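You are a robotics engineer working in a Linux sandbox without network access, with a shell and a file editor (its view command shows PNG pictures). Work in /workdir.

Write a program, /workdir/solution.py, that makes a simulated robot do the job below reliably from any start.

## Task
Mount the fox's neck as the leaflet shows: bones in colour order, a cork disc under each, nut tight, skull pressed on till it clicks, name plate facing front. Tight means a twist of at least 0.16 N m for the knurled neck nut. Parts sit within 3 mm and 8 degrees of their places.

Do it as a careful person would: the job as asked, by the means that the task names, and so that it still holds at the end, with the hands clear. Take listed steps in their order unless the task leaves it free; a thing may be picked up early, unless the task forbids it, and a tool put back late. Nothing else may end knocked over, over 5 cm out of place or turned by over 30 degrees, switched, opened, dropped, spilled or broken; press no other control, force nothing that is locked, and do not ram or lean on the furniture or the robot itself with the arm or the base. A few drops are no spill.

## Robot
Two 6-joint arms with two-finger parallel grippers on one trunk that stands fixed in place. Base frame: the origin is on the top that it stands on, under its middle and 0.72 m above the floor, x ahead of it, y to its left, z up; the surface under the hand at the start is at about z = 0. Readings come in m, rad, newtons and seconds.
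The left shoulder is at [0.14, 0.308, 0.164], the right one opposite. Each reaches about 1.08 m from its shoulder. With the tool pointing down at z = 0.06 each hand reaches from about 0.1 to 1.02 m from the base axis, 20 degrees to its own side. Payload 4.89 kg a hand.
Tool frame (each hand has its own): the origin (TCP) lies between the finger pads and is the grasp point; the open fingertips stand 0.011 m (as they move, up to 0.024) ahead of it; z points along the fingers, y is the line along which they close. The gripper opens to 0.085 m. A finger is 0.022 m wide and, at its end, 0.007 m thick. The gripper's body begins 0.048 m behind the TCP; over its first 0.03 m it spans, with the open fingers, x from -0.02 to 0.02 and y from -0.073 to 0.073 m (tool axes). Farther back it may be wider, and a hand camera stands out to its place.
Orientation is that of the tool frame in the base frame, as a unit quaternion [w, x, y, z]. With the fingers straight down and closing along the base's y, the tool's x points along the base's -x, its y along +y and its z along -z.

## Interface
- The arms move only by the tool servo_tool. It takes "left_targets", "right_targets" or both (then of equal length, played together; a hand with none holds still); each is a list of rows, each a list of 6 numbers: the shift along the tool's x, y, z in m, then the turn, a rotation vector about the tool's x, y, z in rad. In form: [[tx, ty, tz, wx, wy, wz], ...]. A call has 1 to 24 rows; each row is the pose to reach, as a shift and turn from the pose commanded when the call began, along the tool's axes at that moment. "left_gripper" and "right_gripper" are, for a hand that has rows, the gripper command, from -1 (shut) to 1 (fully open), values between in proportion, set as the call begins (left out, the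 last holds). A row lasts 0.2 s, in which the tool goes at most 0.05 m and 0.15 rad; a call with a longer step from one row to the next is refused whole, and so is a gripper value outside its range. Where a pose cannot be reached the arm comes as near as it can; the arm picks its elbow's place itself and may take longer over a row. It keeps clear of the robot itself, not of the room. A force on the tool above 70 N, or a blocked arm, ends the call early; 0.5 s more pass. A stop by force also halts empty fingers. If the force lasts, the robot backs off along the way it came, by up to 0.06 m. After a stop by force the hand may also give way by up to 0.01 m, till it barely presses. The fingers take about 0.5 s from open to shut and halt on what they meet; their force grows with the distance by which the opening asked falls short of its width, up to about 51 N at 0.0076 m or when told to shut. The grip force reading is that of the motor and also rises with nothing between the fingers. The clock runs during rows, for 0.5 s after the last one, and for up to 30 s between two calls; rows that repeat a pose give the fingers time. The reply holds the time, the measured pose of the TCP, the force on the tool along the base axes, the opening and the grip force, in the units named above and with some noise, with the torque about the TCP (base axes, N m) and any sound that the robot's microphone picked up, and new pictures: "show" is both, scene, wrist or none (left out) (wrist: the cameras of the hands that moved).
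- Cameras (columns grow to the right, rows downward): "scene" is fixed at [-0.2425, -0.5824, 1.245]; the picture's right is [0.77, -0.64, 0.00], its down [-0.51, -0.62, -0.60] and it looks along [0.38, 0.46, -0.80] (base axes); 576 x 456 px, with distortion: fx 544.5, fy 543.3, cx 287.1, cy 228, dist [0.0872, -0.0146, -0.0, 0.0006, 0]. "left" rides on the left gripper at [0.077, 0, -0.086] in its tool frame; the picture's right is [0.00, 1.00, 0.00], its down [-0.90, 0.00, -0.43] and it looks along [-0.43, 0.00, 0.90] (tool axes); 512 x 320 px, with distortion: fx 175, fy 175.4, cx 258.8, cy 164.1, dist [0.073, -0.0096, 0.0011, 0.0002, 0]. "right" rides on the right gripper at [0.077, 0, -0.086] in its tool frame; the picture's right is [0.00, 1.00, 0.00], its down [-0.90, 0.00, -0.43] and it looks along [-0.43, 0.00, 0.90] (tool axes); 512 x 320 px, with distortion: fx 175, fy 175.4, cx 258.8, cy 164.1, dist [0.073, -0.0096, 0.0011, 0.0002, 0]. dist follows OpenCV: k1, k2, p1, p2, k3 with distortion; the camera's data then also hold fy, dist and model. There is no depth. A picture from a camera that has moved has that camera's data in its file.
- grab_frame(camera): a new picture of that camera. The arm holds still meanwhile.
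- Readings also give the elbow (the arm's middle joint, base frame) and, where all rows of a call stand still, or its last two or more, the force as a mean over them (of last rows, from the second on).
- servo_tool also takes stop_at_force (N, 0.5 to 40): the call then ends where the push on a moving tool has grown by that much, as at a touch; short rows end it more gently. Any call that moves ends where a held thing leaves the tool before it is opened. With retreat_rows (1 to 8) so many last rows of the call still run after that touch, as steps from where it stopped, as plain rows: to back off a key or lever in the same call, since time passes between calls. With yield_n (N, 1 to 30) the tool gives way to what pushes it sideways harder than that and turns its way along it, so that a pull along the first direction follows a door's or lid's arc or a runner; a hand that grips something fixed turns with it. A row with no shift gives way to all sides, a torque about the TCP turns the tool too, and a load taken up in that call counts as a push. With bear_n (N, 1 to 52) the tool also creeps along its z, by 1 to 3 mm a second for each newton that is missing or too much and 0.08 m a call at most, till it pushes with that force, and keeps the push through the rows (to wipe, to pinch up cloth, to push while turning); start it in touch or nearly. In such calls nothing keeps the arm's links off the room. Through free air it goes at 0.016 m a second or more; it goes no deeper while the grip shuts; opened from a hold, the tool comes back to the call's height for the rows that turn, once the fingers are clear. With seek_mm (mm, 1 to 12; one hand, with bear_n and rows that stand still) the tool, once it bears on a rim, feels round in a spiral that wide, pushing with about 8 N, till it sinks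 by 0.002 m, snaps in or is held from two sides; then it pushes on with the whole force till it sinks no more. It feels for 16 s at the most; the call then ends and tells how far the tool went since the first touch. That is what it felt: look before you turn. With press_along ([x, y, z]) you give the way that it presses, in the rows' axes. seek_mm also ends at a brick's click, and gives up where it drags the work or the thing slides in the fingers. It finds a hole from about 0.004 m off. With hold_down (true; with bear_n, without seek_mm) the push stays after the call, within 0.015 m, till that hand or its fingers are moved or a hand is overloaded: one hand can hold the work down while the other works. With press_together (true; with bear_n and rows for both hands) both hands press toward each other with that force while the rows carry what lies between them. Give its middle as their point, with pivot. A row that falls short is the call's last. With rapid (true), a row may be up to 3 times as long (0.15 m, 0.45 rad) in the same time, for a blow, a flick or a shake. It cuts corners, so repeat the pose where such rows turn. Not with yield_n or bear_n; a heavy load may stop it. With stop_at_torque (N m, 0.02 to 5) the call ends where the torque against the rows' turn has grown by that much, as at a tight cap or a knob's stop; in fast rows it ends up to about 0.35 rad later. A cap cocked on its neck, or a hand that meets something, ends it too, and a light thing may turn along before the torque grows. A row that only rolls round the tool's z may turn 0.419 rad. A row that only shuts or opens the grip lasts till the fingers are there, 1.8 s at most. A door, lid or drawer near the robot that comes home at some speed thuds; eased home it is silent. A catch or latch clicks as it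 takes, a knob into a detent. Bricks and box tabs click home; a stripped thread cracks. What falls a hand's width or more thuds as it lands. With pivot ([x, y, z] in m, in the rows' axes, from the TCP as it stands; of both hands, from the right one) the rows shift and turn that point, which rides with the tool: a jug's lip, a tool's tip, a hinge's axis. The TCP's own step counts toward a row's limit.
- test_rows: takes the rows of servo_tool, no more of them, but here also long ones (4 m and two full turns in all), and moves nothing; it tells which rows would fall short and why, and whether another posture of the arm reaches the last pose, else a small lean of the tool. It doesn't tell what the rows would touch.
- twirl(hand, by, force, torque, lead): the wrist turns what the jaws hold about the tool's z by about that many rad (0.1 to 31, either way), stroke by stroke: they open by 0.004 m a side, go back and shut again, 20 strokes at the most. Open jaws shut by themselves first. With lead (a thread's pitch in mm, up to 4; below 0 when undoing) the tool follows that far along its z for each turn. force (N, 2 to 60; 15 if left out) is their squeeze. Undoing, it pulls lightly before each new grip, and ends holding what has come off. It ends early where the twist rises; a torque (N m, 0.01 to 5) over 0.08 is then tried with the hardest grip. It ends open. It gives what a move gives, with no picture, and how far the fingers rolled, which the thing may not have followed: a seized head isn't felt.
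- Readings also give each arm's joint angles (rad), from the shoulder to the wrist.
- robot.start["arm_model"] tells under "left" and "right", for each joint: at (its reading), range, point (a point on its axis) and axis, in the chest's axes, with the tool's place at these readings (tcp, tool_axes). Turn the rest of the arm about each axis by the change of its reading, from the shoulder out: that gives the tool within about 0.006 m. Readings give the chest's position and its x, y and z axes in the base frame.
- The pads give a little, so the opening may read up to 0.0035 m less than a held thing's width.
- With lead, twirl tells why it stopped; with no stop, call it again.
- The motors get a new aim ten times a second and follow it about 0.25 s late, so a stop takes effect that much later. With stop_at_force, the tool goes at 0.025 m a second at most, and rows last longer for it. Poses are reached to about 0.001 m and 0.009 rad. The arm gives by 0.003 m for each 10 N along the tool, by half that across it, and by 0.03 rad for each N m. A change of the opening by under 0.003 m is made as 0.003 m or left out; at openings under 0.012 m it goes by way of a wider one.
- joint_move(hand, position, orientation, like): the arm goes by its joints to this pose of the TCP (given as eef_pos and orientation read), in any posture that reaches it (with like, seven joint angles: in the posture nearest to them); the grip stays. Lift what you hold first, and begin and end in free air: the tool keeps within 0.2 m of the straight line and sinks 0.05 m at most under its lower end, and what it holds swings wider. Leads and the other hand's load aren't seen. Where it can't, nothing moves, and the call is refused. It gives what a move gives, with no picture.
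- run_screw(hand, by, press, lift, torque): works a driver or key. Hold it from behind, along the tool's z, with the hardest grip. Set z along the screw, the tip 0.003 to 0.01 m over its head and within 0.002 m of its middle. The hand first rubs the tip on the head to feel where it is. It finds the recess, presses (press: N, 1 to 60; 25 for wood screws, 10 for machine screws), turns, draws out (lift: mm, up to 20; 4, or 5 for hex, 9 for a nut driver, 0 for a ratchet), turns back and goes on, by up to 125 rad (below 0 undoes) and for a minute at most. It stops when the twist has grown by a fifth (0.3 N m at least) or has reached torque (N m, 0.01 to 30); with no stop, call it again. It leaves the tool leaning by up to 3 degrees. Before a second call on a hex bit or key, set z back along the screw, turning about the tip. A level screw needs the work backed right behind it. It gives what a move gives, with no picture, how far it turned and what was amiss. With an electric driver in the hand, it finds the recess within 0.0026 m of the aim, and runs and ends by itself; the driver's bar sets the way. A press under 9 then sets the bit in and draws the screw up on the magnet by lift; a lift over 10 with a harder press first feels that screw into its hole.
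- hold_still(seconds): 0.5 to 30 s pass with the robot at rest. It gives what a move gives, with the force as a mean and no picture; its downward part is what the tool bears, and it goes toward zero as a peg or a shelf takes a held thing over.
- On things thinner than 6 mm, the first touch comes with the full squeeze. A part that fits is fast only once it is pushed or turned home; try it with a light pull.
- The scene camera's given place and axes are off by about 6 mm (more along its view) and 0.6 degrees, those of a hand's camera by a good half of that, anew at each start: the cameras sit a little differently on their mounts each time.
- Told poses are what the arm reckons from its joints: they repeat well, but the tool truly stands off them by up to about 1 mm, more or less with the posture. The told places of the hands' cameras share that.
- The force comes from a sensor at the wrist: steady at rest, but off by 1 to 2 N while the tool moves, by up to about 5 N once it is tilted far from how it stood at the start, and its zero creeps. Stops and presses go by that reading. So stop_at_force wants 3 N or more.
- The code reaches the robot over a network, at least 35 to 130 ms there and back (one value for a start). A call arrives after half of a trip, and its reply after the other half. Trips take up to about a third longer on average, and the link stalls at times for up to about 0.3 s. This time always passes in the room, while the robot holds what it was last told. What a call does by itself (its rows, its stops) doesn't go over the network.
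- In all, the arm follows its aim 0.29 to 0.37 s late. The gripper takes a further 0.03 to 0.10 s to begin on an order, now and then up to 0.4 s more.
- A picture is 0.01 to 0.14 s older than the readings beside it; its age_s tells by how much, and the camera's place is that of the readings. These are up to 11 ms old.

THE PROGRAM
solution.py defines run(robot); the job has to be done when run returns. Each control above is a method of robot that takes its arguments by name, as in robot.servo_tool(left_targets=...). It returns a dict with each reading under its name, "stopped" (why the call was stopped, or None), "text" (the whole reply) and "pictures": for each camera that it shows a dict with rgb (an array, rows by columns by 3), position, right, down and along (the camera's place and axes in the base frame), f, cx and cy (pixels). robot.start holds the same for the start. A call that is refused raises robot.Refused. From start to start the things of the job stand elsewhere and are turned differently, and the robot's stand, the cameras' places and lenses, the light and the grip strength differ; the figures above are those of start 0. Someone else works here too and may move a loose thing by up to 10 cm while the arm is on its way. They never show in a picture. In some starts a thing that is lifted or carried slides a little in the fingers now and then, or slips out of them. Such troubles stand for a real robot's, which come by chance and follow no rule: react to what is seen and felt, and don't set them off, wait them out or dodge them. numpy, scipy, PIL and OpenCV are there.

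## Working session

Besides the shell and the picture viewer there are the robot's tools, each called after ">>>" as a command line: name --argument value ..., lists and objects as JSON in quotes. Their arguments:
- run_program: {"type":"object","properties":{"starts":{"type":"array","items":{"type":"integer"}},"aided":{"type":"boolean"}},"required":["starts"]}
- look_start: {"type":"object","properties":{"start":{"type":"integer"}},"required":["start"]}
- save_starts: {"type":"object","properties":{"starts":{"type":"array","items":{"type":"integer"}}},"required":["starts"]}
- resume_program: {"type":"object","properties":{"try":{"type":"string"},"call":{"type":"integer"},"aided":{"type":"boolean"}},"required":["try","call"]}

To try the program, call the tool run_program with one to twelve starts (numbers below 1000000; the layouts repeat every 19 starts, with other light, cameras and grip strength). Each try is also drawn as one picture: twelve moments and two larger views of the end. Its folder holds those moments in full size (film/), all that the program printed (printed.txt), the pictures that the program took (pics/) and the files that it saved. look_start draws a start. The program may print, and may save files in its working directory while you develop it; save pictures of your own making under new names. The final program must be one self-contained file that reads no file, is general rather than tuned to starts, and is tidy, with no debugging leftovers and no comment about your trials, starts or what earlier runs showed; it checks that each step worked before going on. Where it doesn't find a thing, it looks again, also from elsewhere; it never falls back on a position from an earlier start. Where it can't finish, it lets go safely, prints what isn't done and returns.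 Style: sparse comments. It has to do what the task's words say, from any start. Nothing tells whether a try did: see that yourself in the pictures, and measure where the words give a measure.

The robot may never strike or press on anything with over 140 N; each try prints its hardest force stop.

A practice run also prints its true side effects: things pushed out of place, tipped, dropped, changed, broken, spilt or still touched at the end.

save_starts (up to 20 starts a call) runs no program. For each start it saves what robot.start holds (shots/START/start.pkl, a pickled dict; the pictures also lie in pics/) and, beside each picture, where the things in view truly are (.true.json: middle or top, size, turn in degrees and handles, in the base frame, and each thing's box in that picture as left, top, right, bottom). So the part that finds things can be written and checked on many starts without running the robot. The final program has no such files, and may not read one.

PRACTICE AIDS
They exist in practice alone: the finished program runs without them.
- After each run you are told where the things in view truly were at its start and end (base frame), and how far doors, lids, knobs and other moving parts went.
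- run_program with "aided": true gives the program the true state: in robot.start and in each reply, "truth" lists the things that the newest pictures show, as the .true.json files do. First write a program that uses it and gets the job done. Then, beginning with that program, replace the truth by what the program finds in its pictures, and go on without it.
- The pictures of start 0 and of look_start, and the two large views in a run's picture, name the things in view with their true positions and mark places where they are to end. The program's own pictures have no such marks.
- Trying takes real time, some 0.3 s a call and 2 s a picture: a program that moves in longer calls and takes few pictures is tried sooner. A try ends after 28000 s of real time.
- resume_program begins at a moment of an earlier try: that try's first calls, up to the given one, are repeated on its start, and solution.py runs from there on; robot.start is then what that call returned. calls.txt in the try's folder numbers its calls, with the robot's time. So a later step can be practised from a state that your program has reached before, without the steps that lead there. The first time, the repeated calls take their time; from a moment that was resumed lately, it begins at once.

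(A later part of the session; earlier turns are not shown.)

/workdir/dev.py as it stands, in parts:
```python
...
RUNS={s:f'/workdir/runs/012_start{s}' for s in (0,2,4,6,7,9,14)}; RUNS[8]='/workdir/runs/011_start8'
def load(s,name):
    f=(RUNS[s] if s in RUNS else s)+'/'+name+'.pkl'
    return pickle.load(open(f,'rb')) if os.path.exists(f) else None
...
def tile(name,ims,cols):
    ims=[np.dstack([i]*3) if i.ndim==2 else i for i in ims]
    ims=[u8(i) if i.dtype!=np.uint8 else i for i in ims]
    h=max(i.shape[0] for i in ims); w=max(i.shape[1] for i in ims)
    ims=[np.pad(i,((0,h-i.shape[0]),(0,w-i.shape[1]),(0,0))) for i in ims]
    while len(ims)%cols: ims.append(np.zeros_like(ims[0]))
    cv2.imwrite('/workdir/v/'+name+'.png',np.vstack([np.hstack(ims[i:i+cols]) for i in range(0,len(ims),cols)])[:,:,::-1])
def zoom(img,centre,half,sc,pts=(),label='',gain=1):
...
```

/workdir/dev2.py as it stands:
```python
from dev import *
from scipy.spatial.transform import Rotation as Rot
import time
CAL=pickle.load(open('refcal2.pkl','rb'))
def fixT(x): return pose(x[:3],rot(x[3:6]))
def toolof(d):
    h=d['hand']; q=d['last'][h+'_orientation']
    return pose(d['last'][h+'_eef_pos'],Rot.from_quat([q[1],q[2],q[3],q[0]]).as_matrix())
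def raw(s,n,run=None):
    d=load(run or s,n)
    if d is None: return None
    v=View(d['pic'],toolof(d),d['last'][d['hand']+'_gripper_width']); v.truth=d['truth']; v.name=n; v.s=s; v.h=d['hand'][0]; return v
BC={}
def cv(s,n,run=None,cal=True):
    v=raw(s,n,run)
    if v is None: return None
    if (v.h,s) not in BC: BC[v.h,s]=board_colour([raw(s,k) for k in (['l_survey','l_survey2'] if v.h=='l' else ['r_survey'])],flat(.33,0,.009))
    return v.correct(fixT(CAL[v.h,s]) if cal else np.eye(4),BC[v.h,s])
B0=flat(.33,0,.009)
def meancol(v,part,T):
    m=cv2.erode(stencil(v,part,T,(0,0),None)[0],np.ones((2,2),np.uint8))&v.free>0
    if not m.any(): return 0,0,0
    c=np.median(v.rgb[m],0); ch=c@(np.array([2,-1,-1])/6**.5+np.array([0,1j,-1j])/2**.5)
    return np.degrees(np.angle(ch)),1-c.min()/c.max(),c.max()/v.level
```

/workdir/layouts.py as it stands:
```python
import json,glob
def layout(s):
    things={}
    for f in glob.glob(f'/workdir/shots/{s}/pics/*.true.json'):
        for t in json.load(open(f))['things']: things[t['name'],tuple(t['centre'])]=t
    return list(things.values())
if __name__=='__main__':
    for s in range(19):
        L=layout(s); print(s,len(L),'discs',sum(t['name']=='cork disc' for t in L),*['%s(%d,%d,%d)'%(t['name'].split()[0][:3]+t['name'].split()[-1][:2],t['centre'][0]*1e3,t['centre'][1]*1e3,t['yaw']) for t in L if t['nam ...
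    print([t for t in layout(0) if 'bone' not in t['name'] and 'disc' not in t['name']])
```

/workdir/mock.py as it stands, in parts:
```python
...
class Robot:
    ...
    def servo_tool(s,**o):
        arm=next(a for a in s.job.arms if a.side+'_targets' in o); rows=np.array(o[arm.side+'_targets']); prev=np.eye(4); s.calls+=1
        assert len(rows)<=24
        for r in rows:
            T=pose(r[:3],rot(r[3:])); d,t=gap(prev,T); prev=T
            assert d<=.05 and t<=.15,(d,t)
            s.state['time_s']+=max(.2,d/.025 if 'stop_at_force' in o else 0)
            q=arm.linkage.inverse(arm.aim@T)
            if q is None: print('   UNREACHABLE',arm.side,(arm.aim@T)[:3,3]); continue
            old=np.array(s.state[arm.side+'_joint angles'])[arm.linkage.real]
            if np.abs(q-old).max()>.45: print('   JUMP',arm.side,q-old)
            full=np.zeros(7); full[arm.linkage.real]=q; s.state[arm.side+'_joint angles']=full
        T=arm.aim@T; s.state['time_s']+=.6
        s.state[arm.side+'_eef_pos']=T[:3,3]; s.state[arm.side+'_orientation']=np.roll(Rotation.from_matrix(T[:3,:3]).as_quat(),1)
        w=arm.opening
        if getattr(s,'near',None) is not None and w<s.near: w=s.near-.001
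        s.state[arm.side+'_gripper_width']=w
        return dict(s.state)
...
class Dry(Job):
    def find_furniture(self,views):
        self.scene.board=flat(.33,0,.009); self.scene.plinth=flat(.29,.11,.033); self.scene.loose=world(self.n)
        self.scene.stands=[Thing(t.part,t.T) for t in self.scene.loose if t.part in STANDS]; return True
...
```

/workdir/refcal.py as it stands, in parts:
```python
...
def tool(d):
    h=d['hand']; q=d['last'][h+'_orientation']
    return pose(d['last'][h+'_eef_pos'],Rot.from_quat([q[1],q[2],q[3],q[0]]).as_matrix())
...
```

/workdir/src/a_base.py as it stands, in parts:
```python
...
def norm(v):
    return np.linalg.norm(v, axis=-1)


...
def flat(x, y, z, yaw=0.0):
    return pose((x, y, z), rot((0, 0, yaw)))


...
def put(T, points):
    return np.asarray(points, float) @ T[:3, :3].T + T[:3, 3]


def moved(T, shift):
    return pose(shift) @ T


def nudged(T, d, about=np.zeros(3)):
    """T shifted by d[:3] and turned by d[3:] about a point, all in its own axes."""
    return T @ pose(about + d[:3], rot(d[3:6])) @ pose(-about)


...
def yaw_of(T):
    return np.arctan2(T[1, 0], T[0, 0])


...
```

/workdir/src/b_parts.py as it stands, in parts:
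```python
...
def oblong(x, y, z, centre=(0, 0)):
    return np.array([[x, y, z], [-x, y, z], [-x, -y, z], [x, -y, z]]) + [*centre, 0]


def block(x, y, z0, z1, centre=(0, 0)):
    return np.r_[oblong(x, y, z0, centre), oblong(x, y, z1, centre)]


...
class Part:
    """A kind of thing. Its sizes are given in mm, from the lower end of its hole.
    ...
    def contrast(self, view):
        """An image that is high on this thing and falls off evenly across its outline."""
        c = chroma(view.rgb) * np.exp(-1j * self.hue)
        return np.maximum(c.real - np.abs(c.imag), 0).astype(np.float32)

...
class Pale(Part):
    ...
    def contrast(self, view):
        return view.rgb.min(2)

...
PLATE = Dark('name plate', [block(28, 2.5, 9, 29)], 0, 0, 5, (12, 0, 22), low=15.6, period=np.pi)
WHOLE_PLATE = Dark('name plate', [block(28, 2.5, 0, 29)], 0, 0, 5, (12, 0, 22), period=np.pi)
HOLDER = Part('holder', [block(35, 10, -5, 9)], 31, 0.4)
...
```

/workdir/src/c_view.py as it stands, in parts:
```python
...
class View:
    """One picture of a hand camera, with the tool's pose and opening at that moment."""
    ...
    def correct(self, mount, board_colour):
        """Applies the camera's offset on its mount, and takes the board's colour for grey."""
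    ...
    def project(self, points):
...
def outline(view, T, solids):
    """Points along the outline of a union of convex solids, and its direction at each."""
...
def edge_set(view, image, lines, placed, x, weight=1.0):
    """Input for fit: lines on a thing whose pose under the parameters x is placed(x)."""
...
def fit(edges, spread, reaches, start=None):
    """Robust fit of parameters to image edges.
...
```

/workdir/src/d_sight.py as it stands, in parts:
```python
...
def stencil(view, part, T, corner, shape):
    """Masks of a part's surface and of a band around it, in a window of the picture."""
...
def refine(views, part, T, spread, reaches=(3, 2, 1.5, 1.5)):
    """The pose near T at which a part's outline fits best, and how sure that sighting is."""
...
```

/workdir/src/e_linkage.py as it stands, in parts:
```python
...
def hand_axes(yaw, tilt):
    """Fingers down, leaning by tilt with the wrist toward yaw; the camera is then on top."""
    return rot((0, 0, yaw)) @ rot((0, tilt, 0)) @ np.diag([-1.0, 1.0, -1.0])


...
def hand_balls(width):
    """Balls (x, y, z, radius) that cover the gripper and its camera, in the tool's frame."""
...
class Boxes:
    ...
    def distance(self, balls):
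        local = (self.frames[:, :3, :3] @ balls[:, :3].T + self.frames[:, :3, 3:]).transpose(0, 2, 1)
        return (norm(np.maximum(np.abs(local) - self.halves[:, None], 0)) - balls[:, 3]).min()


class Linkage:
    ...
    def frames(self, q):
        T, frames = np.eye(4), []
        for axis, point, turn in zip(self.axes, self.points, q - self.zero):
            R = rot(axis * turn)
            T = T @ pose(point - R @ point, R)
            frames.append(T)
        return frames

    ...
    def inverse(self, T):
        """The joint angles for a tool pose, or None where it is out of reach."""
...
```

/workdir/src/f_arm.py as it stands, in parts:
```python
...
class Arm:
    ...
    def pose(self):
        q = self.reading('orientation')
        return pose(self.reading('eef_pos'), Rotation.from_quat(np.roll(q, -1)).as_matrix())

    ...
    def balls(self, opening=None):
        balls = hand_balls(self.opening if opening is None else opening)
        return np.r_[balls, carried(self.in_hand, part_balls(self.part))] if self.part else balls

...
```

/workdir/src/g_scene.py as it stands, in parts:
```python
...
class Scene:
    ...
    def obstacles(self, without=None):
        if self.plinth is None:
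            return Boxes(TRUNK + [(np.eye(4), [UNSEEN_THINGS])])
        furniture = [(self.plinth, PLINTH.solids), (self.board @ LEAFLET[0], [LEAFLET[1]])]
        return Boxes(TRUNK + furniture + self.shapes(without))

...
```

```bash
cd /workdir; tail -n +20 runs/014_start1/log.txt | cut -c1-260
```

```text
found yellow bone [ 365.5 -291.5    9. ] -91 0.85
found orange bone [ 214.9 -376.6    9. ] -91 0.91
found red bone [ 215.1 -189.6    9. ] -91 0.88
found pink bone [ 290.  -377.2    9. ] -91 0.94
found nut [458.4 -14.6   9. ] 0 0.79
  47.4 l 12 T [270.3 490.1 299.8] e [ 0.3  0.1 -0.2] F [ 3.3  1.  -2.7] w 85.2
  52.3 r 20 T [267.3 148.5 197.1] e [0.5 0.1 0.6] F [-0.7  1.2  0.4] w 85.2
   view v005
  54.4 r 6 T [371.8 148.  196.8] e [-0.  -0.   0.3] F [-0.2  0.9  0.8] w 85.2
   view v006
  56.3 r 5 T [311.8 122.9 229.3] e [ 0.1 -0.3 -0.2] F [0.1 1.2 0.5] w 85.2
   view v007
calibrated right [ 1.6 -2.3  2.1 -0.9 -0.3 -6.3] [300.   79.6  33. ] 0.85
  61.1 r 17 T [ 330.4 -300.5  299. ] e [ 0.4 -0.5 -1. ] F [-0.3  2.2  1.3] w 85.2
  64.5 l 13 T [307.8 155.9 197. ] e [-0.  -0.   0.6] F [ 3.9  1.8 -1.3] w 85.2
   view v008
  66.6 l 6 T [396.2  97.9 196.4] e [ 0.3 -0.9 -0. ] F [ 2.8  1.5 -1.2] w 85.2
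   view v009
  68.5 l 5 T [332.  110.6 228.8] e [ 0.   0.1 -0.6] F [ 3.6  1.8 -0.6] w 85.2
   view v010
calibrated left [ 1.9  2.2 -6.3 -3.7  2.7  0.6] [299.8  79.5  33. ] 0.83
STEP 0 collar
  72.0 l 11 T [457.9 309.8  93. ] e [ 0.3  0.2 -0.2] F [2.8 0.9 0. ] w 85.2
   view v011
take collar [454.2 298.5   9. ] [0. 0. 0.] turn -1.76 tilt 0.87
  73.6 l 3 T [455.8 308.1  68.1] e [-0.3 -0.5 -0.1] F [1.9 0.8 0.3] w 54.4
  75.7 l 7 T [456.6 308.7  40.8] e [ 0.6  0.3 -0.4] F [2.2 1.7 0.2] w 54.4 4
  77.5 l 5 T [456.3 308.5  33.3] e [0.3 0.1 0.1] F [1.8 1.1 0.2] w 54.4 4
  79.2 l 3 T [456.3 308.6  33.4] e [0.3 0.2 0.2] F [ 2.6  1.  -0.2] w 38.0
  81.6 l 8 P [454.2 298.3  68.9] e [ 0.2 -0.   0.1] F [ 2.5  0.9 -0.7] w 38.0
  85.6 l 16 P [299.8  79.5 271.6] e [-0.   0.1 -0.4] F [ 3.1  1.8 -0.5] w 38.0
   view v012
in hand collar [ 2.   0.1 -1.2] [ 0.1  0.1 -0. ] 0.83
  87.6 l 5 P [300.   79.1 245.5] e [ 0.2 -0.4 -0.5] F [ 3.6  1.2 -1.4] w 38.0
settle [-0.2  0.4  0.5 -1.1 -1.  -3.6]
  88.8 l 2 P [299.6  79.5 246.1] e [ 0.  -0.1 -0.2] F [ 3.7  1.2 -1.4] w 38.0
settle [ 0.2  0.  -0.   6.6  3.1  6.6]
  92.0 l 12 P [299.5  79.6 233.9] e [-0.1 -0.  -0.3] F [ 3.5  1.4 -0.6] w 38.0 3.5
  95.4 l 17 P [299.6  78.9 212.7] e [ 0.  -0.7  8.5] F [ 2.5  1.1 -1.2] w 38.0 4.5 stopped in row 14 (left hand): the force on the tool changed by as much as was asked; the commanded pose now lies on the row's line, as far along as the tool got
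  96.5 l 2 P [299.6  79.  212.8] e [ 0.2 -0.6  0.1] F [ 2.7  1.5 -1.1] w 38.0
 100.7 l 17 P [299.5  78.8 183. ] e [ 0.1 -0.7  0.2] F [-0.2 -0.6  1.4] w 38.0 6.0
 101.8 l 2 P [299.5  78.9 182.8] e [ 0.9 -0.3  0.1] F [ 2.9  1.4 -0.6] w 38.0
 105.4 l 14 P [299.4  79.1 122.7] e [ 0.8 -0.1 -0. ] F [ 3.8  1.3 -0.4] w 38.0 6.0
 109.0 l 14 P [299.1  79.   62.5] e [ 0.5 -0.2 -0.2] F [ 3.5  2.1 -0.6] w 38.0 6.0
 111.0 l 6 P [299.   78.9  39.2] e [ 0.4 -0.3  0.5] F [ 3.2  2.1 -0.6] w 38.0 6.0
 112.9 l 6 P [299.4  79.   32.7] e [ 0.7 -0.1  0.7] F [ 2.7  1.5 -0.5] w 38.0 6.0
seated collar [-0.4 -0.5 -0.4]
 114.5 l 3 T [306.   89.5  58.2] e [ 0.8 -0.2  0.7] F [ 2.9  1.9 -0.2] w 54.0
 116.2 l 5 T [330.6 127.9  96.4] e [ 0.4 -0.4  0.4] F [ 3.4  2.  -1.3] w 54.0
STEP 1 name plate
 121.3 l 21 T [223.9 119.  283.3] e [ 0.2 -0.3  0.3] F [ 2.4  0.9 -0.5] w 85.2
 124.9 l 14 T [194.9 120.2 114.1] e [-0.1 -0.1  0.1] F [0.9 0.  0.4] w 85.2
   view v013
 126.8 l 5 T [244.7 121.4 124. ] e [-0.3  0.1 -0.1] F [ 0.2 -0.9 -0.8] w 85.2
   view v014
second look 0.62
take name plate [192.4 112.3  14. ] [ 0.   0.  89.7] turn 0.00 tilt 0.00
 128.5 l 4 T [192.7 124.7  88.7] e [ 0.3  0.4 -0.3] F [0.6 0.4 0.7] w 31.2
 130.7 l 7 T [192.8 124.8  61.7] e [ 0.3  0.4 -0.2] F [ 0.9  0.7 -0.1] w 31.2 4
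 132.4 l 5 T [192.9 124.4  53.9] e [ 0.4 -0.  -0.1] F [0.7 0.3 0.1] w 31.2 4
 134.1 l 3 T [192.9 124.3  53.9] e [ 0.4 -0.1 -0.1] F [0.6 0.6 0.2] w 4.8
 136.5 l 8 P [192.8 112.5  74.3] e [0.3 0.1 0.2] F [ 0.7  0.5 -0.9] w 4.8
 138.0 l 4 P [215.8 109.4  54.9] e [ 0.1  0.1 -0.1] F [ 0.1 -0.4 -0.4] w 4.8
   view v015
in hand name plate [-0.6  0.2  0.2] [0.  0.3 0.1] 0.00
TROUBLE the name plate has shifted in the fingers
 139.3 l 2 P [216.  109.6  84.4] e [ 0.3  0.3 -0.6] F [ 0.8  0.  -0.4] w 4.8
put down name plate [220. -62.   9.]
 142.6 l 12 P [220.1 -61.8  69.4] e [-0.   0.1  0.4] F [ 0.5 -0.1 -0.4] w 4.8
 143.7 l 2 P [220.6 -62.   39. ] e [ 0.5 -0.1  0. ] F [ 0.5 -0.5  0.3] w 4.8
 145.7 l 6 P [220.6 -62.4  17.1] e [ 0.3 -0.5  0.1] F [ 0.6 -0.5  0.6] w 4.8 4
 147.3 l 11 P [223.1 -66.   18.8] e [ 2.5 -3.6 15.7] F [ 0.2 -0.1  0.6] w 4.8 3.5 the left forearm leant on something, up to 79 N hardest press of base, trunk or arm so far: 78 N stops so far: 1 stopped in row 6 (left hand): the arm was blocked (forearm on som
 148.9 l 3 T [222.6 -53.6  58.6] e [0. 0. 0.] F [-0.1 -0.1  0.5] w 30.8 the left forearm leant on something, up to 15 N hardest press of base, trunk or arm so far: 78 N stops so far: 1
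 150.4 l 4 T [221.6 -52.4 118.5] e [-0.2  0.6 -0.1] F [ 1.2  0.  -0.5] w 30.8 hardest press of base, trunk or arm so far: 78 N stops so far: 1
STEP 1 name plate
 154.9 l 16 T [224.8 -55.9 108. ] e [-0.1 -0.  -0. ] F [1. 0. 0.] w 84.8 hardest press of base, trunk or arm so far: 78 N stops so far: 1
 158.7 l 15 T [223.6 -53.1 111.1] e [ 0.6  0.2 -0.3] F [1.1 0.9 0.4] w 84.8 hardest press of base, trunk or arm so far: 78 N stops so far: 1
   view v016
 160.6 l 5 T [173.  -53.1 121.4] e [-0.2  0.4  0.1] F [1.5 0.8 0.9] w 84.8 hardest press of base, trunk or arm so far: 78 N stops so far: 1
   view v017
second look 0.57
take name plate [223.2 -68.9   9. ] [ 0.   0.  89.5] turn 3.14 tilt 0.45
 162.3 l 4 T [223.6 -55.8  86.1] e [ 0.3  0.4 -0.3] F [1.4 0.  0.4] w 31.2 hardest press of base, trunk or arm so far: 78 N stops so far: 1
 164.5 l 7 T [223.7 -56.1  59.4] e [ 0.3 -0.   0.1] F [1.2 0.5 0.6] w 31.2 4 hardest press of base, trunk or arm so far: 78 N stops so far: 1
 166.3 l 5 T [223.3 -55.9  51.4] e [-0.1  0.2  0. ] F [1.3 0.2 0.6] w 31.2 4 hardest press of base, trunk or arm so far: 78 N stops so far: 1
 168.0 l 3 T [223.3 -55.9  51.4] e [-0.1  0.2  0. ] F [1.2 0.7 0.8] w 4.8 hardest press of base, trunk or arm so far: 78 N stops so far: 1
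 170.4 l 8 P [223.1 -68.6  69. ] e [-0.1  0.5  0. ] F [ 1.1  0.7 -0.7] w 4.8 hardest press of base, trunk or arm so far: 78 N stops so far: 1
put down name plate [220. -62.   9.]
 172.0 l 4 P [219.4 -62.7  68.9] e [-0.5 -0.6 -0.1] F [1.6 0.4 0.2] w 4.8 hardest press of base, trunk or arm so far: 78 N stops so far: 1
 173.2 l 2 P [220.1 -62.   38.8] e [ 0.2  0.1 -0.2] F [2.3 1.  0.5] w 4.8 hardest press of base, trunk or arm so far: 78 N stops so far: 1
 175.1 l 6 P [220.4 -62.1  16.6] e [ 0.4 -0.1 -0.3] F [1.4 0.6 0.4] w 4.8 4 hardest press of base, trunk or arm so far: 78 N stops so far: 1
 177.3 l 11 P [220.5 -62.1   9.3] e [ 0.5 -0.1  6.4] F [1.3 0.1 0.8] w 4.8 3.5 hardest press of base, trunk or arm so far: 78 N stops so far: 1 stopped in row 8 (left hand): the force on the tool changed by as much as was asked; the commanded pose now lies on 
 178.8 l 3 T [220.7 -49.   51.7] e [ 0.6 -0.1  0. ] F [1.1 0.2 0.4] w 30.8 hardest press of base, trunk or arm so far: 78 N stops so far: 1
 180.4 l 4 T [220.4 -23.  105.2] e [ 0.2 -0.2 -0.5] F [0.8 0.4 0.3] w 30.8 hardest press of base, trunk or arm so far: 78 N stops so far: 1
 184.9 l 16 T [223.7 -39.  101. ] e [-0.1  0.2 -0.4] F [1.2 0.7 0.9] w 85.2 hardest press of base, trunk or arm so far: 78 N stops so far: 1
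 188.6 l 15 T [220.3 -50.2 108.9] e [-0.2 -0.1 -0.1] F [1.2 0.4 0. ] w 85.2 hardest press of base, trunk or arm so far: 78 N stops so far: 1
   view v018
 190.7 l 5 T [270.4 -50.2 119.2] e [-0.  -0.1  0.3] F [ 0.   0.2 -0.4] w 85.2 hardest press of base, trunk or arm so far: 78 N stops so far: 1
   view v019
second look 0.00
take name plate [220.3 -60.8   9. ] [ 0.   0.  89.8] turn 0.00 tilt 0.00
 192.4 l 4 T [220.2 -49.1  84.1] e [-0.1 -0.3  0.1] F [ 0.9  0.  -0.2] w 30.8 hardest press of base, trunk or arm so far: 78 N stops so far: 1
 194.6 l 7 T [220.3 -48.9  56.9] e [ 0.   0.  -0.1] F [ 0.8  0.1 -0.1] w 30.8 4 hardest press of base, trunk or arm so far: 78 N stops so far: 1
 196.2 l 6 T [222.4 -52.   57.8] e [ 2.1 -3.1  8.8] F [0.3 0.6 0.6] w 30.8 4 the left forearm leant on something, up to 79 N hardest press of base, trunk or arm so far: 78 N stops so far: 2 stopped in row 6 (left hand): the arm was blocked (forearm on somethin
 198.0 l 5 T [221.8 -51.1 117.6] e [ 0.1  0.2 -0.2] F [-0.1 -0.3 -0.6] w 30.8 the left forearm leant on something, up to 16 N hardest press of base, trunk or arm so far: 78 N stops so far: 2
TROUBLE the fingers met something on the way to the name plate
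STEP 1 name plate
 200.0 l 4 T [220.  -48.7 109.4] e [-0.3  0.1  0.4] F [ 0.9 -0.1 -0.6] w 85.2 hardest press of base, trunk or arm so far: 78 N stops so far: 2
   view v020
 201.9 l 5 T [270.5 -49.1 118.5] e [ 0.3 -0.1 -0.7] F [ 0.5  0.  -0.7] w 85.2 hardest press of base, trunk or arm so far: 78 N stops so far: 2
   view v021
second look 0.00
take name plate [220.5 -60.5   9. ] [ 0.   0.  89.9] turn 0.00 tilt 0.00
 203.6 l 4 T [220.6 -48.4  83.9] e [ 0.1  0.1 -0.1] F [ 0.7 -0.1 -0.1] w 31.2 hardest press of base, trunk or arm so far: 78 N stops so far: 2
 205.7 l 7 T [221.  -48.9  56.8] e [ 0.5 -0.4 -0.2] F [0.5 0.1 0.3] w 31.2 4 hardest press of base, trunk or arm so far: 78 N stops so far: 2
 208.1 l 5 T [217.5 -47.9  67.4] e [-3.   0.6 18.4] F [ 0.1  0.1 -0.3] w 31.2 4 the left forearm leant on something, up to 80 N hardest press of base, trunk or arm so far: 78 N stops so far: 3 stopped in row 5 (left hand): the arm was blocked (forearm on somet
 209.8 l 5 T [216.9 -47.2 127.3] e [-0.  -0.4 -0.1] F [ 0.   0.2 -0.7] w 31.2 hardest press of base, trunk or arm so far: 78 N stops so far: 3
TROUBLE the fingers met something on the way to the name plate
STEP 1 name plate
 211.8 l 4 T [220.7 -48.6 109. ] e [ 0.2 -0.1 -0. ] F [ 0.  -0.1  0.2] w 85.2 hardest press of base, trunk or arm so far: 78 N stops so far: 3
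   view v022
 213.7 l 5 T [270.7 -48.7 118.8] e [ 0.1 -0.1 -0.2] F [-0.5  0.  -0.7] w 85.2 hardest press of base, trunk or arm so far: 78 N stops so far: 3
   view v023
second look 0.00
take name plate [220.5 -60.1   9. ] [ 0.   0.  89.7] turn 0.00 tilt 0.00
 215.4 l 4 T [220.2 -47.6  84.2] e [-0.3  0.5  0.2] F [0.1 0.4 0.8] w 30.8 hardest press of base, trunk or arm so far: 78 N stops so far: 3
 217.8 l 7 T [220.5 -47.7  57.1] e [0.1 0.2 0. ] F [-0.4  0.4  0.1] w 30.8 4 hardest press of base, trunk or arm so far: 78 N stops so far: 3
 219.6 l 6 T [222.7 -50.8  57.3] e [ 2.3 -2.9  8.3] F [ 0.1 -0.1 -0.3] w 30.8 4 the left forearm leant on something, up to 76 N hardest press of base, trunk or arm so far: 78 N stops so far: 4 stopped in row 6 (left hand): the arm was blocked (forearm on somet
 221.6 l 6 T [222.1 -50.1 117.1] e [-0.  -0.1 -0.2] F [ 0.4 -0.3 -0.6] w 30.8 the left forearm leant on something, up to 8 N hardest press of base, trunk or arm so far: 78 N stops so far: 4
TROUBLE the fingers met something on the way to the name plate
 227.2 l 24 T [292.9 469.8 354.5] e [ 0.5 -0.  -0.3] F [ 2.8  0.6 -3.4] w 30.8 hardest press of base, trunk or arm so far: 78 N stops so far: 4
 228.8 l 4 T [271.  489.8 300. ] e [ 1.  -0.2  0. ] F [ 2.9  1.7 -2.8] w 30.8 hardest press of base, trunk or arm so far: 78 N stops so far: 4
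```

```bash
cd /workdir && cat > t4.py <<'E'
from mock import *
R=Robot(1); J=R.job=Dry(R); J.n=1; J.find_furniture(0); L=J.left.linkage
for p in [(.2204,-.050,.0575)]:
    T=pose(p,hand_axes(-np.pi/2,0)); q=L.inverse(T); F=L.frames(q); P=[put(f,x) for f,x in zip(F,L.points)]; A=[f[:3,:3]@a for f,a in zip(F,L.axes)]
    print(q); [print(x*1e3,a) for x,a in zip(P,A)]
    tip=np.array([.3,.08,.242]); d=tip-P[3]; f=(P[3]-P[2])/norm(P[3]-P[2]); print('tip from p3: along forearm',d@f*1e3,'along axis',d@A[2]*1e3,'perp',d@np.cross(f,A[2])*1e3)
    print([round(J.scene.obstacles().distance(b)*1e3,1) for b in L.balls(q,hand_balls(.03))[1:]])
E
python3 t4.py; ls runs/014_start1/film
```

```text
[ 0.97  0.24  2.12  2.36  1.57 -0.6 ]
[ 60.28 419.99 163.9 ] [ 0.  0. -1.]
[-53.5  341.91 163.9 ] [0.82 0.57 0.  ]
[111.61 332.89 576.76] [ 0.82  0.57 -0.  ]
[268.52 104.38 299.56] [-0.82 -0.57  0.  ]
[163.8   32.49 299.56] [ 0.57 -0.82  0.  ]
[220.37 -49.94 199.6 ] [ 0. -0.  1.]
tip from p3: along forearm 67.51364618671275 along axis 12.156564639589861 perp -13.889650894595484
[np.float64(175.9), np.float64(22.3), np.float64(11.3), np.float64(90.6), np.float64(49.2)]
00_0s.png
01_14s.png
02_61s.png
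03_72s.png
04_86s.png
05_101s.png
06_125s.png
07_143s.png
08_159s.png
09_177s.png
10_212s.png
11_229s.png
```

View /workdir/runs/014_start1/film.png

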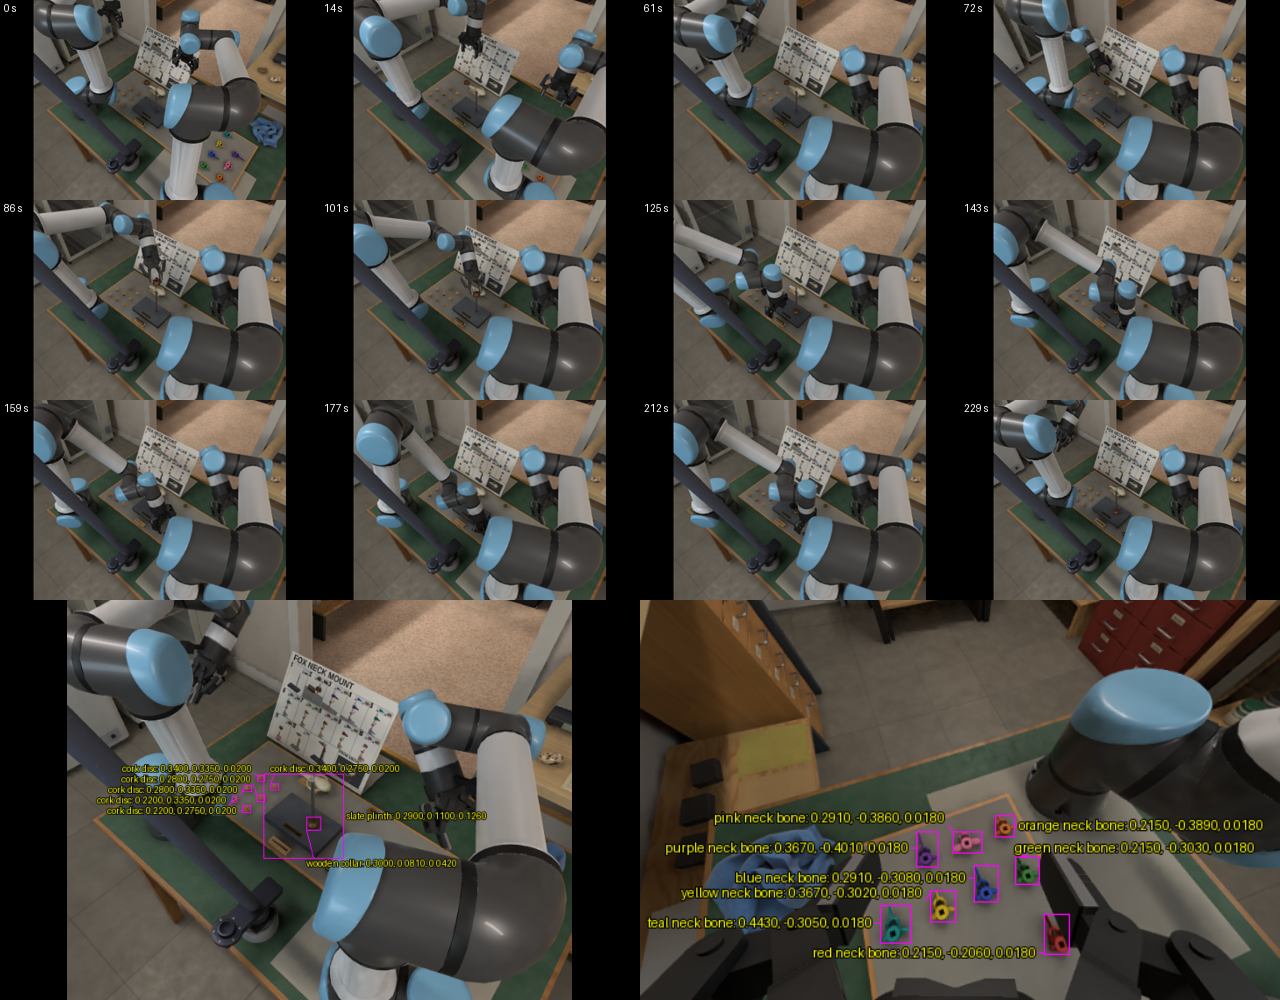

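```bash
cd /workdir && cat > dev3.py <<'E'
from dev import *
def rv(run,n):
    d=pickle.load(open(f'/workdir/runs/{run}/v{n:03d}.pkl','rb')); h=d['hand']; l=d['last']
    T=pose(l[h+'_eef_pos'],Rotation.from_quat(np.roll(l[h+'_orientation'],-1)).as_matrix())
    v=View(d['pic'],T,l[h+'_gripper_width']).correct(nudged(np.eye(4),d['mount']),d['colour']); v.d=d; return v
def draw(v,part,T,half=60,sc=4,label='',gain=1.3,more=()):
    pts=[v.project(put(U,outline(v,U,p.solids)[0])) for p,U in [(part,T),*more]]
    return zoom(v.rgb,v.project(put(T,part.points.mean(0))),half,sc,pts,label,gain)
E
cat > t4.py <<'E'
from dev3 import *
ims=[]
for n in (13,14,15,18,19):
    v=rv('014_start1',n)
    part,T=(WHOLE_PLATE,v.tool@v.d['in_hand']) if v.d['part'] else (PLATE,flat(.192,.11,.014,np.pi/2) if n<15 else flat(.2205,-.062,.009,np.pi/2))
    inside=stencil(v,part,T,(0,0),None)[0]&v.free>0; print(n,np.median(v.rgb[inside],0)*255,v.level*255)
    ims.append(draw(v,part,T,50,4,str(n),2))
tile('a',ims,3)
E
python3 t4.py
```

```text
13 [26.44 22.72 18.3 ] 86.64988920092583
14 [33.05 27.67 21.53] 86.64988920092583
15 [34.93 34.58 36.61] 86.64988920092583
18 [33.05 31.12 31.22] 86.64988920092583
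19 [30.21 29.64 30.15] 86.64988920092583
```

View /workdir/v/a.png

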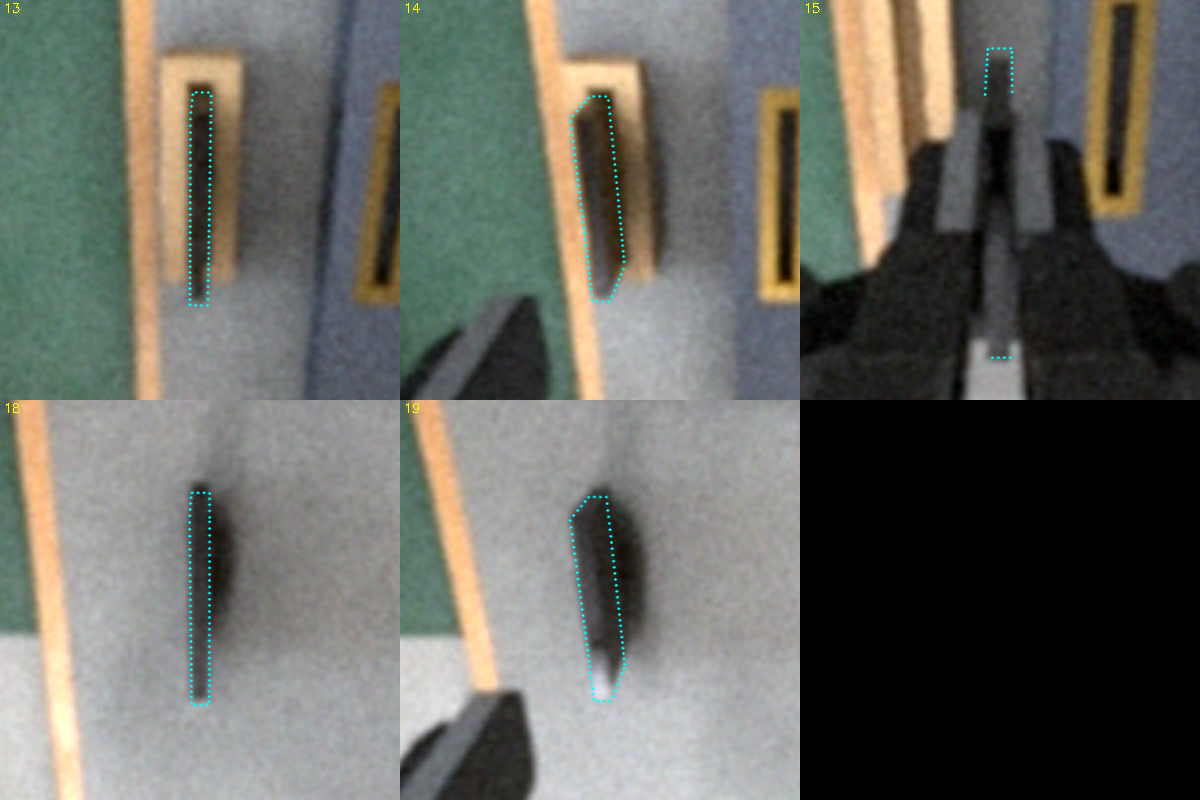

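```bash
cd /workdir && cat > t4.py <<'E'
from dev2 import *
from dev3 import rv,draw
TOP=Part('holder',[oblong(35,10,9)],31,.4)
T0=flat(.1925,.1115,.014,np.pi/2)
sets=[(s,[cv(s,'l_plate1'),cv(s,'l_plate0'),cv(s,'l_plate2')]) for s in RUNS]+[('n1',[rv('014_start1',13),rv('014_start1',14)])]
ims=[]
for s,vs in sets:
    print(s,end=' ')
    for part in (HOLDER,TOP):
        for V in ([vs[0]],[vs[1]],vs[:2]):
            T,sc=refine(V,part,T0,[.003,.003,0,0,0,.03],(6,4,3,2,1.5)); print((T[:2,3]*1e3-[192,110]).round(1),'%.1f %.2f'%(np.degrees(yaw_of(T))-90,sc),end=' | ')
    print(); ims.append(draw(vs[0],HOLDER,flat(.192,.11,.014,np.pi/2),40,4,str(s),1.5,[(TOP,flat(.192,.11,.014,np.pi/2))]))
tile('a',ims,5)
E
python3 t4.py
```

```text
0 [1.1 1.8] -0.7 0.47 | [-0.6  1.6] 0.5 0.45 | [0.1 1.6] 0.2 0.40 | [1.4 2.4] -0.4 0.45 | [-2.7  1.6] 0.6 0.24 | [0.4 1.8] 0.0 0.40 | 
2 [-0.2  2. ] 0.3 0.47 | [-0.2  1.9] 0.9 0.47 | [-0.2  1.9] 0.5 0.44 | [-0.2  2.3] 0.3 0.46 | [-2.6  1.9] 0.8 0.26 | [-0.1  1.9] 0.2 0.38 | 
4 [-0.3  1.3] 0.1 0.42 | [-0.1  1.1] 0.6 0.44 | [-0.2  1.2] 0.3 0.42 | [-0.3  1.7] 0.1 0.40 | [-2.6  1. ] 0.6 0.23 | [0.4 1.2] -0.6 0.44 | 
6 [-0.7  1.6] -0.2 0.41 | [-0.7  1.1] -0.0 0.47 | [-0.7  1.1] -0.2 0.41 | [-0.7  1.8] -0.2 0.41 | [-3.2  1. ] 0.2 0.26 | [0.4 1.1] -0.2 0.46 | 
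7 [-0.   2.2] 0.2 0.53 | [-0.1  1.5] -0.0 0.44 | [-0.1  1.5] 0.1 0.49 | [-0.   2.5] 0.2 0.52 | [-2.6  1.5] 0.0 0.22 | [0.1 1.5] 0.3 0.47 | 
9 [-0.4  1.4] -0.2 0.47 | [-0.6  1.1] 0.3 0.38 | [-0.5  1.2] -0.0 0.45 | [-0.4  2. ] -0.3 0.45 | [-2.9  1.1] 0.5 0.20 | [-0.4  1.2] -0.3 0.38 | 
14 [-0.2  1.3] -0.0 0.44 | [-0.8  1.1] 0.6 0.35 | [-0.3  1.1] -0.0 0.42 | [-0.2  1.7] -0.2 0.41 | [-3.1  1.1] 0.6 0.16 | [0.2 1. ] -0.3 0.44 | 
8 [0. 2.] 0.1 0.34 | [0.2 1.6] 0.2 0.45 | [0.1 1.7] 0.2 0.39 | [0.  2.1] 0.1 0.35 | [-2.3  1.6] 0.6 0.21 | [0.4 1.7] -0.1 0.40 | 
n1 [-0.   1.1] 0.4 0.54 | [-6.7  1.4] -0.1 0.41 | [0.4 1.3] -0.0 0.52 | [-0.2  4.6] 0.5 0.49 | [-6.7  4. ] -0.1 0.42 | [0.9 4.6] -0.3 0.44 | 
```

View /workdir/v/a.png

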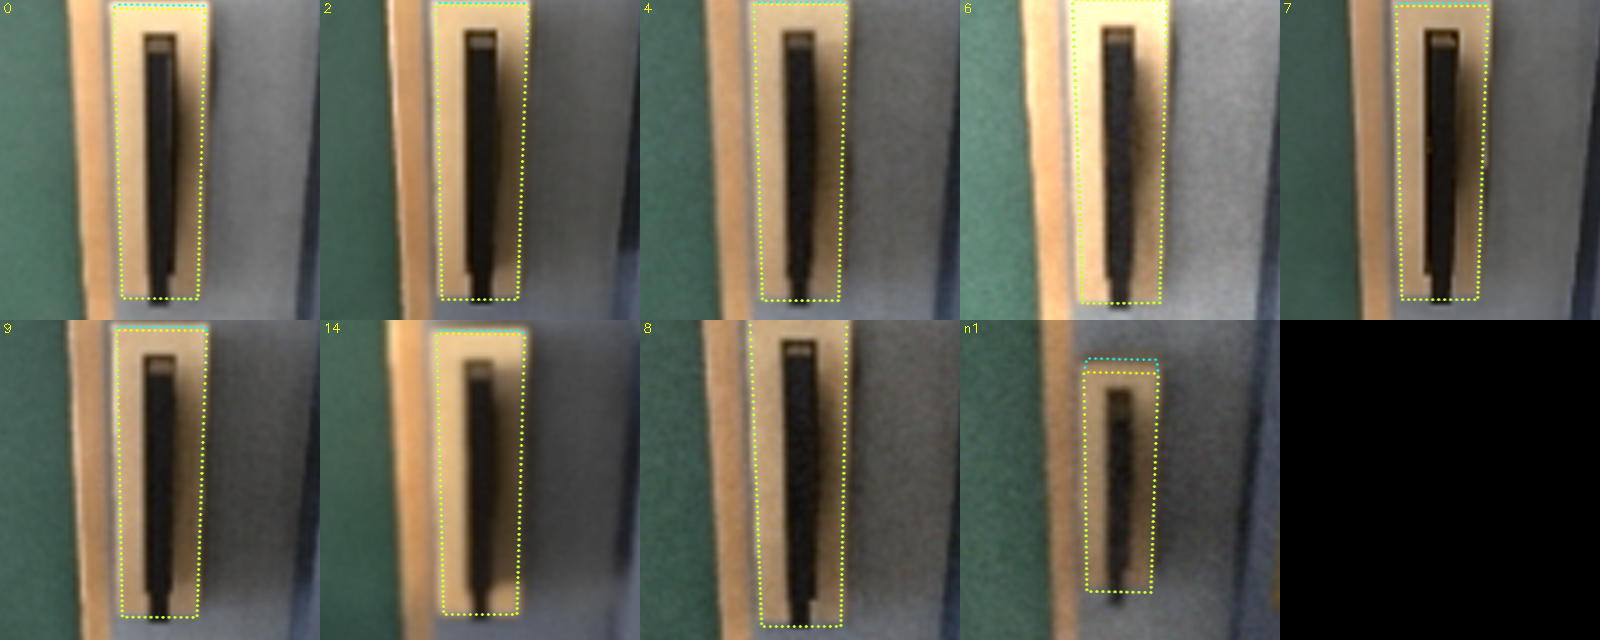

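```bash
cd /workdir && cat > t4.py <<'E'
from dev2 import *
from dev3 import rv,draw
T0=flat(.192,.11,.014,np.pi/2)
sets=[(s,[cv(s,'l_plate1'),cv(s,'l_plate0'),cv(s,'l_plate2')]) for s in RUNS]+[('n1',[rv('014_start1',13),rv('014_start1',14)])]
def edges(x,V):
    def placed(y): return T0@pose((y[0],y[1],0))@np.diag([1+y[2]/.035,1+y[3]/.01,1,1])@pose((0,0,y[4]))@np.diag([1,1,1,1.])
    return [edge_set(v,HOLDER.contrast(v),outline(v,placed(x),HOLDER.solids),placed,x) for v in V]
for s,vs in sets:
    x,sh=fit(lambda x:edges(x,vs),[.003]*5,(6,4,3,2,1.5)); print(s,x*1e3,sh)
x,sh=fit(lambda x:edges(x,[v for s,vs in sets for v in vs]),[.003]*5,(6,4,3,2,1.5)); print(x*1e3,sh)
H=Part('holder',[block(35+x[2]*1e3,10+x[3]*1e3,-5,9+x[4]*1e3)],31,.4)
for s,vs in sets:
    print(s,end=' ')
    for V in ([vs[0]],[vs[1]],vs[:2]):
        T,sc=refine(V,H,moved(T0,(.001,.002,0)),[.003,.003,0,0,0,.03],(4,3,2,1.5)); print((T[:2,3]*1e3-[192,110]).round(1),'%.1f %.2f'%(np.degrees(yaw_of(T))-90,sc),end=' | ')
    print()
E
python3 t4.py
```

```text
0 [ 0.61 -0.47  1.1   0.82 -2.2 ] 0.9401041666666666
2 [ 1.21 -0.7   0.73  0.79 -1.68] 0.9142857142857143
4 [ 0.7  -0.4   0.49  0.71 -0.62] 0.9769230769230769
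6 [ 0.57  0.07  0.7   0.79 -0.48] 0.9874055415617129
7 [ 1.34 -0.59  0.17  0.69 -0.25] 0.9502617801047121
9 [ 0.68 -0.26  0.54  0.73 -0.91] 0.9867724867724867
14 [ 0.41 -0.44  0.73  0.85 -1.41] 0.962059620596206
8 [ 1.4  -0.39  0.34  0.57 -0.62] 0.9628712871287128
n1 [ 1.48  2.86 -0.27  3.73  0.36] 0.6651162790697674
[ 0.82 -0.39  0.49  0.71 -0.88] 0.9124087591240876
0 [0.7 1.3] -0.0 0.61 | [0.  1.1] 0.4 0.64 | [0.4 1.2] 0.4 0.57 | 
2 [0.6 1.5] 0.2 0.64 | [0.5 1.5] 0.7 0.65 | [0.5 1.5] 0.5 0.64 | 
4 [0.3 0.9] 0.1 0.62 | [0.4 0.6] 0.3 0.54 | [0.3 0.7] 0.1 0.63 | 
6 [0. 1.] -0.3 0.65 | [-0.   0.7] 0.0 0.59 | [-0.   0.7] -0.1 0.66 | 
7 [0.7 1.7] -0.5 0.64 | [0.6 1.1] 0.0 0.53 | [0.6 1.3] -0.0 0.66 | 
9 [0.2 1. ] 0.0 0.65 | [0.2 0.7] 0.3 0.54 | [0.2 0.7] 0.1 0.66 | 
14 [0.4 0.5] 0.0 0.61 | [-0.   0.6] 0.5 0.45 | [0.2 0.7] 0.3 0.61 | 
8 [0.5 1.6] -0.1 0.57 | [0.4 1.3] 0.3 0.51 | [0.5 1.4] 0.1 0.57 | 
n1 [0.2 0.7] 0.2 0.64 | [0.  1.2] 0.1 0.44 | [0.2 0.8] 0.1 0.57 | 
```

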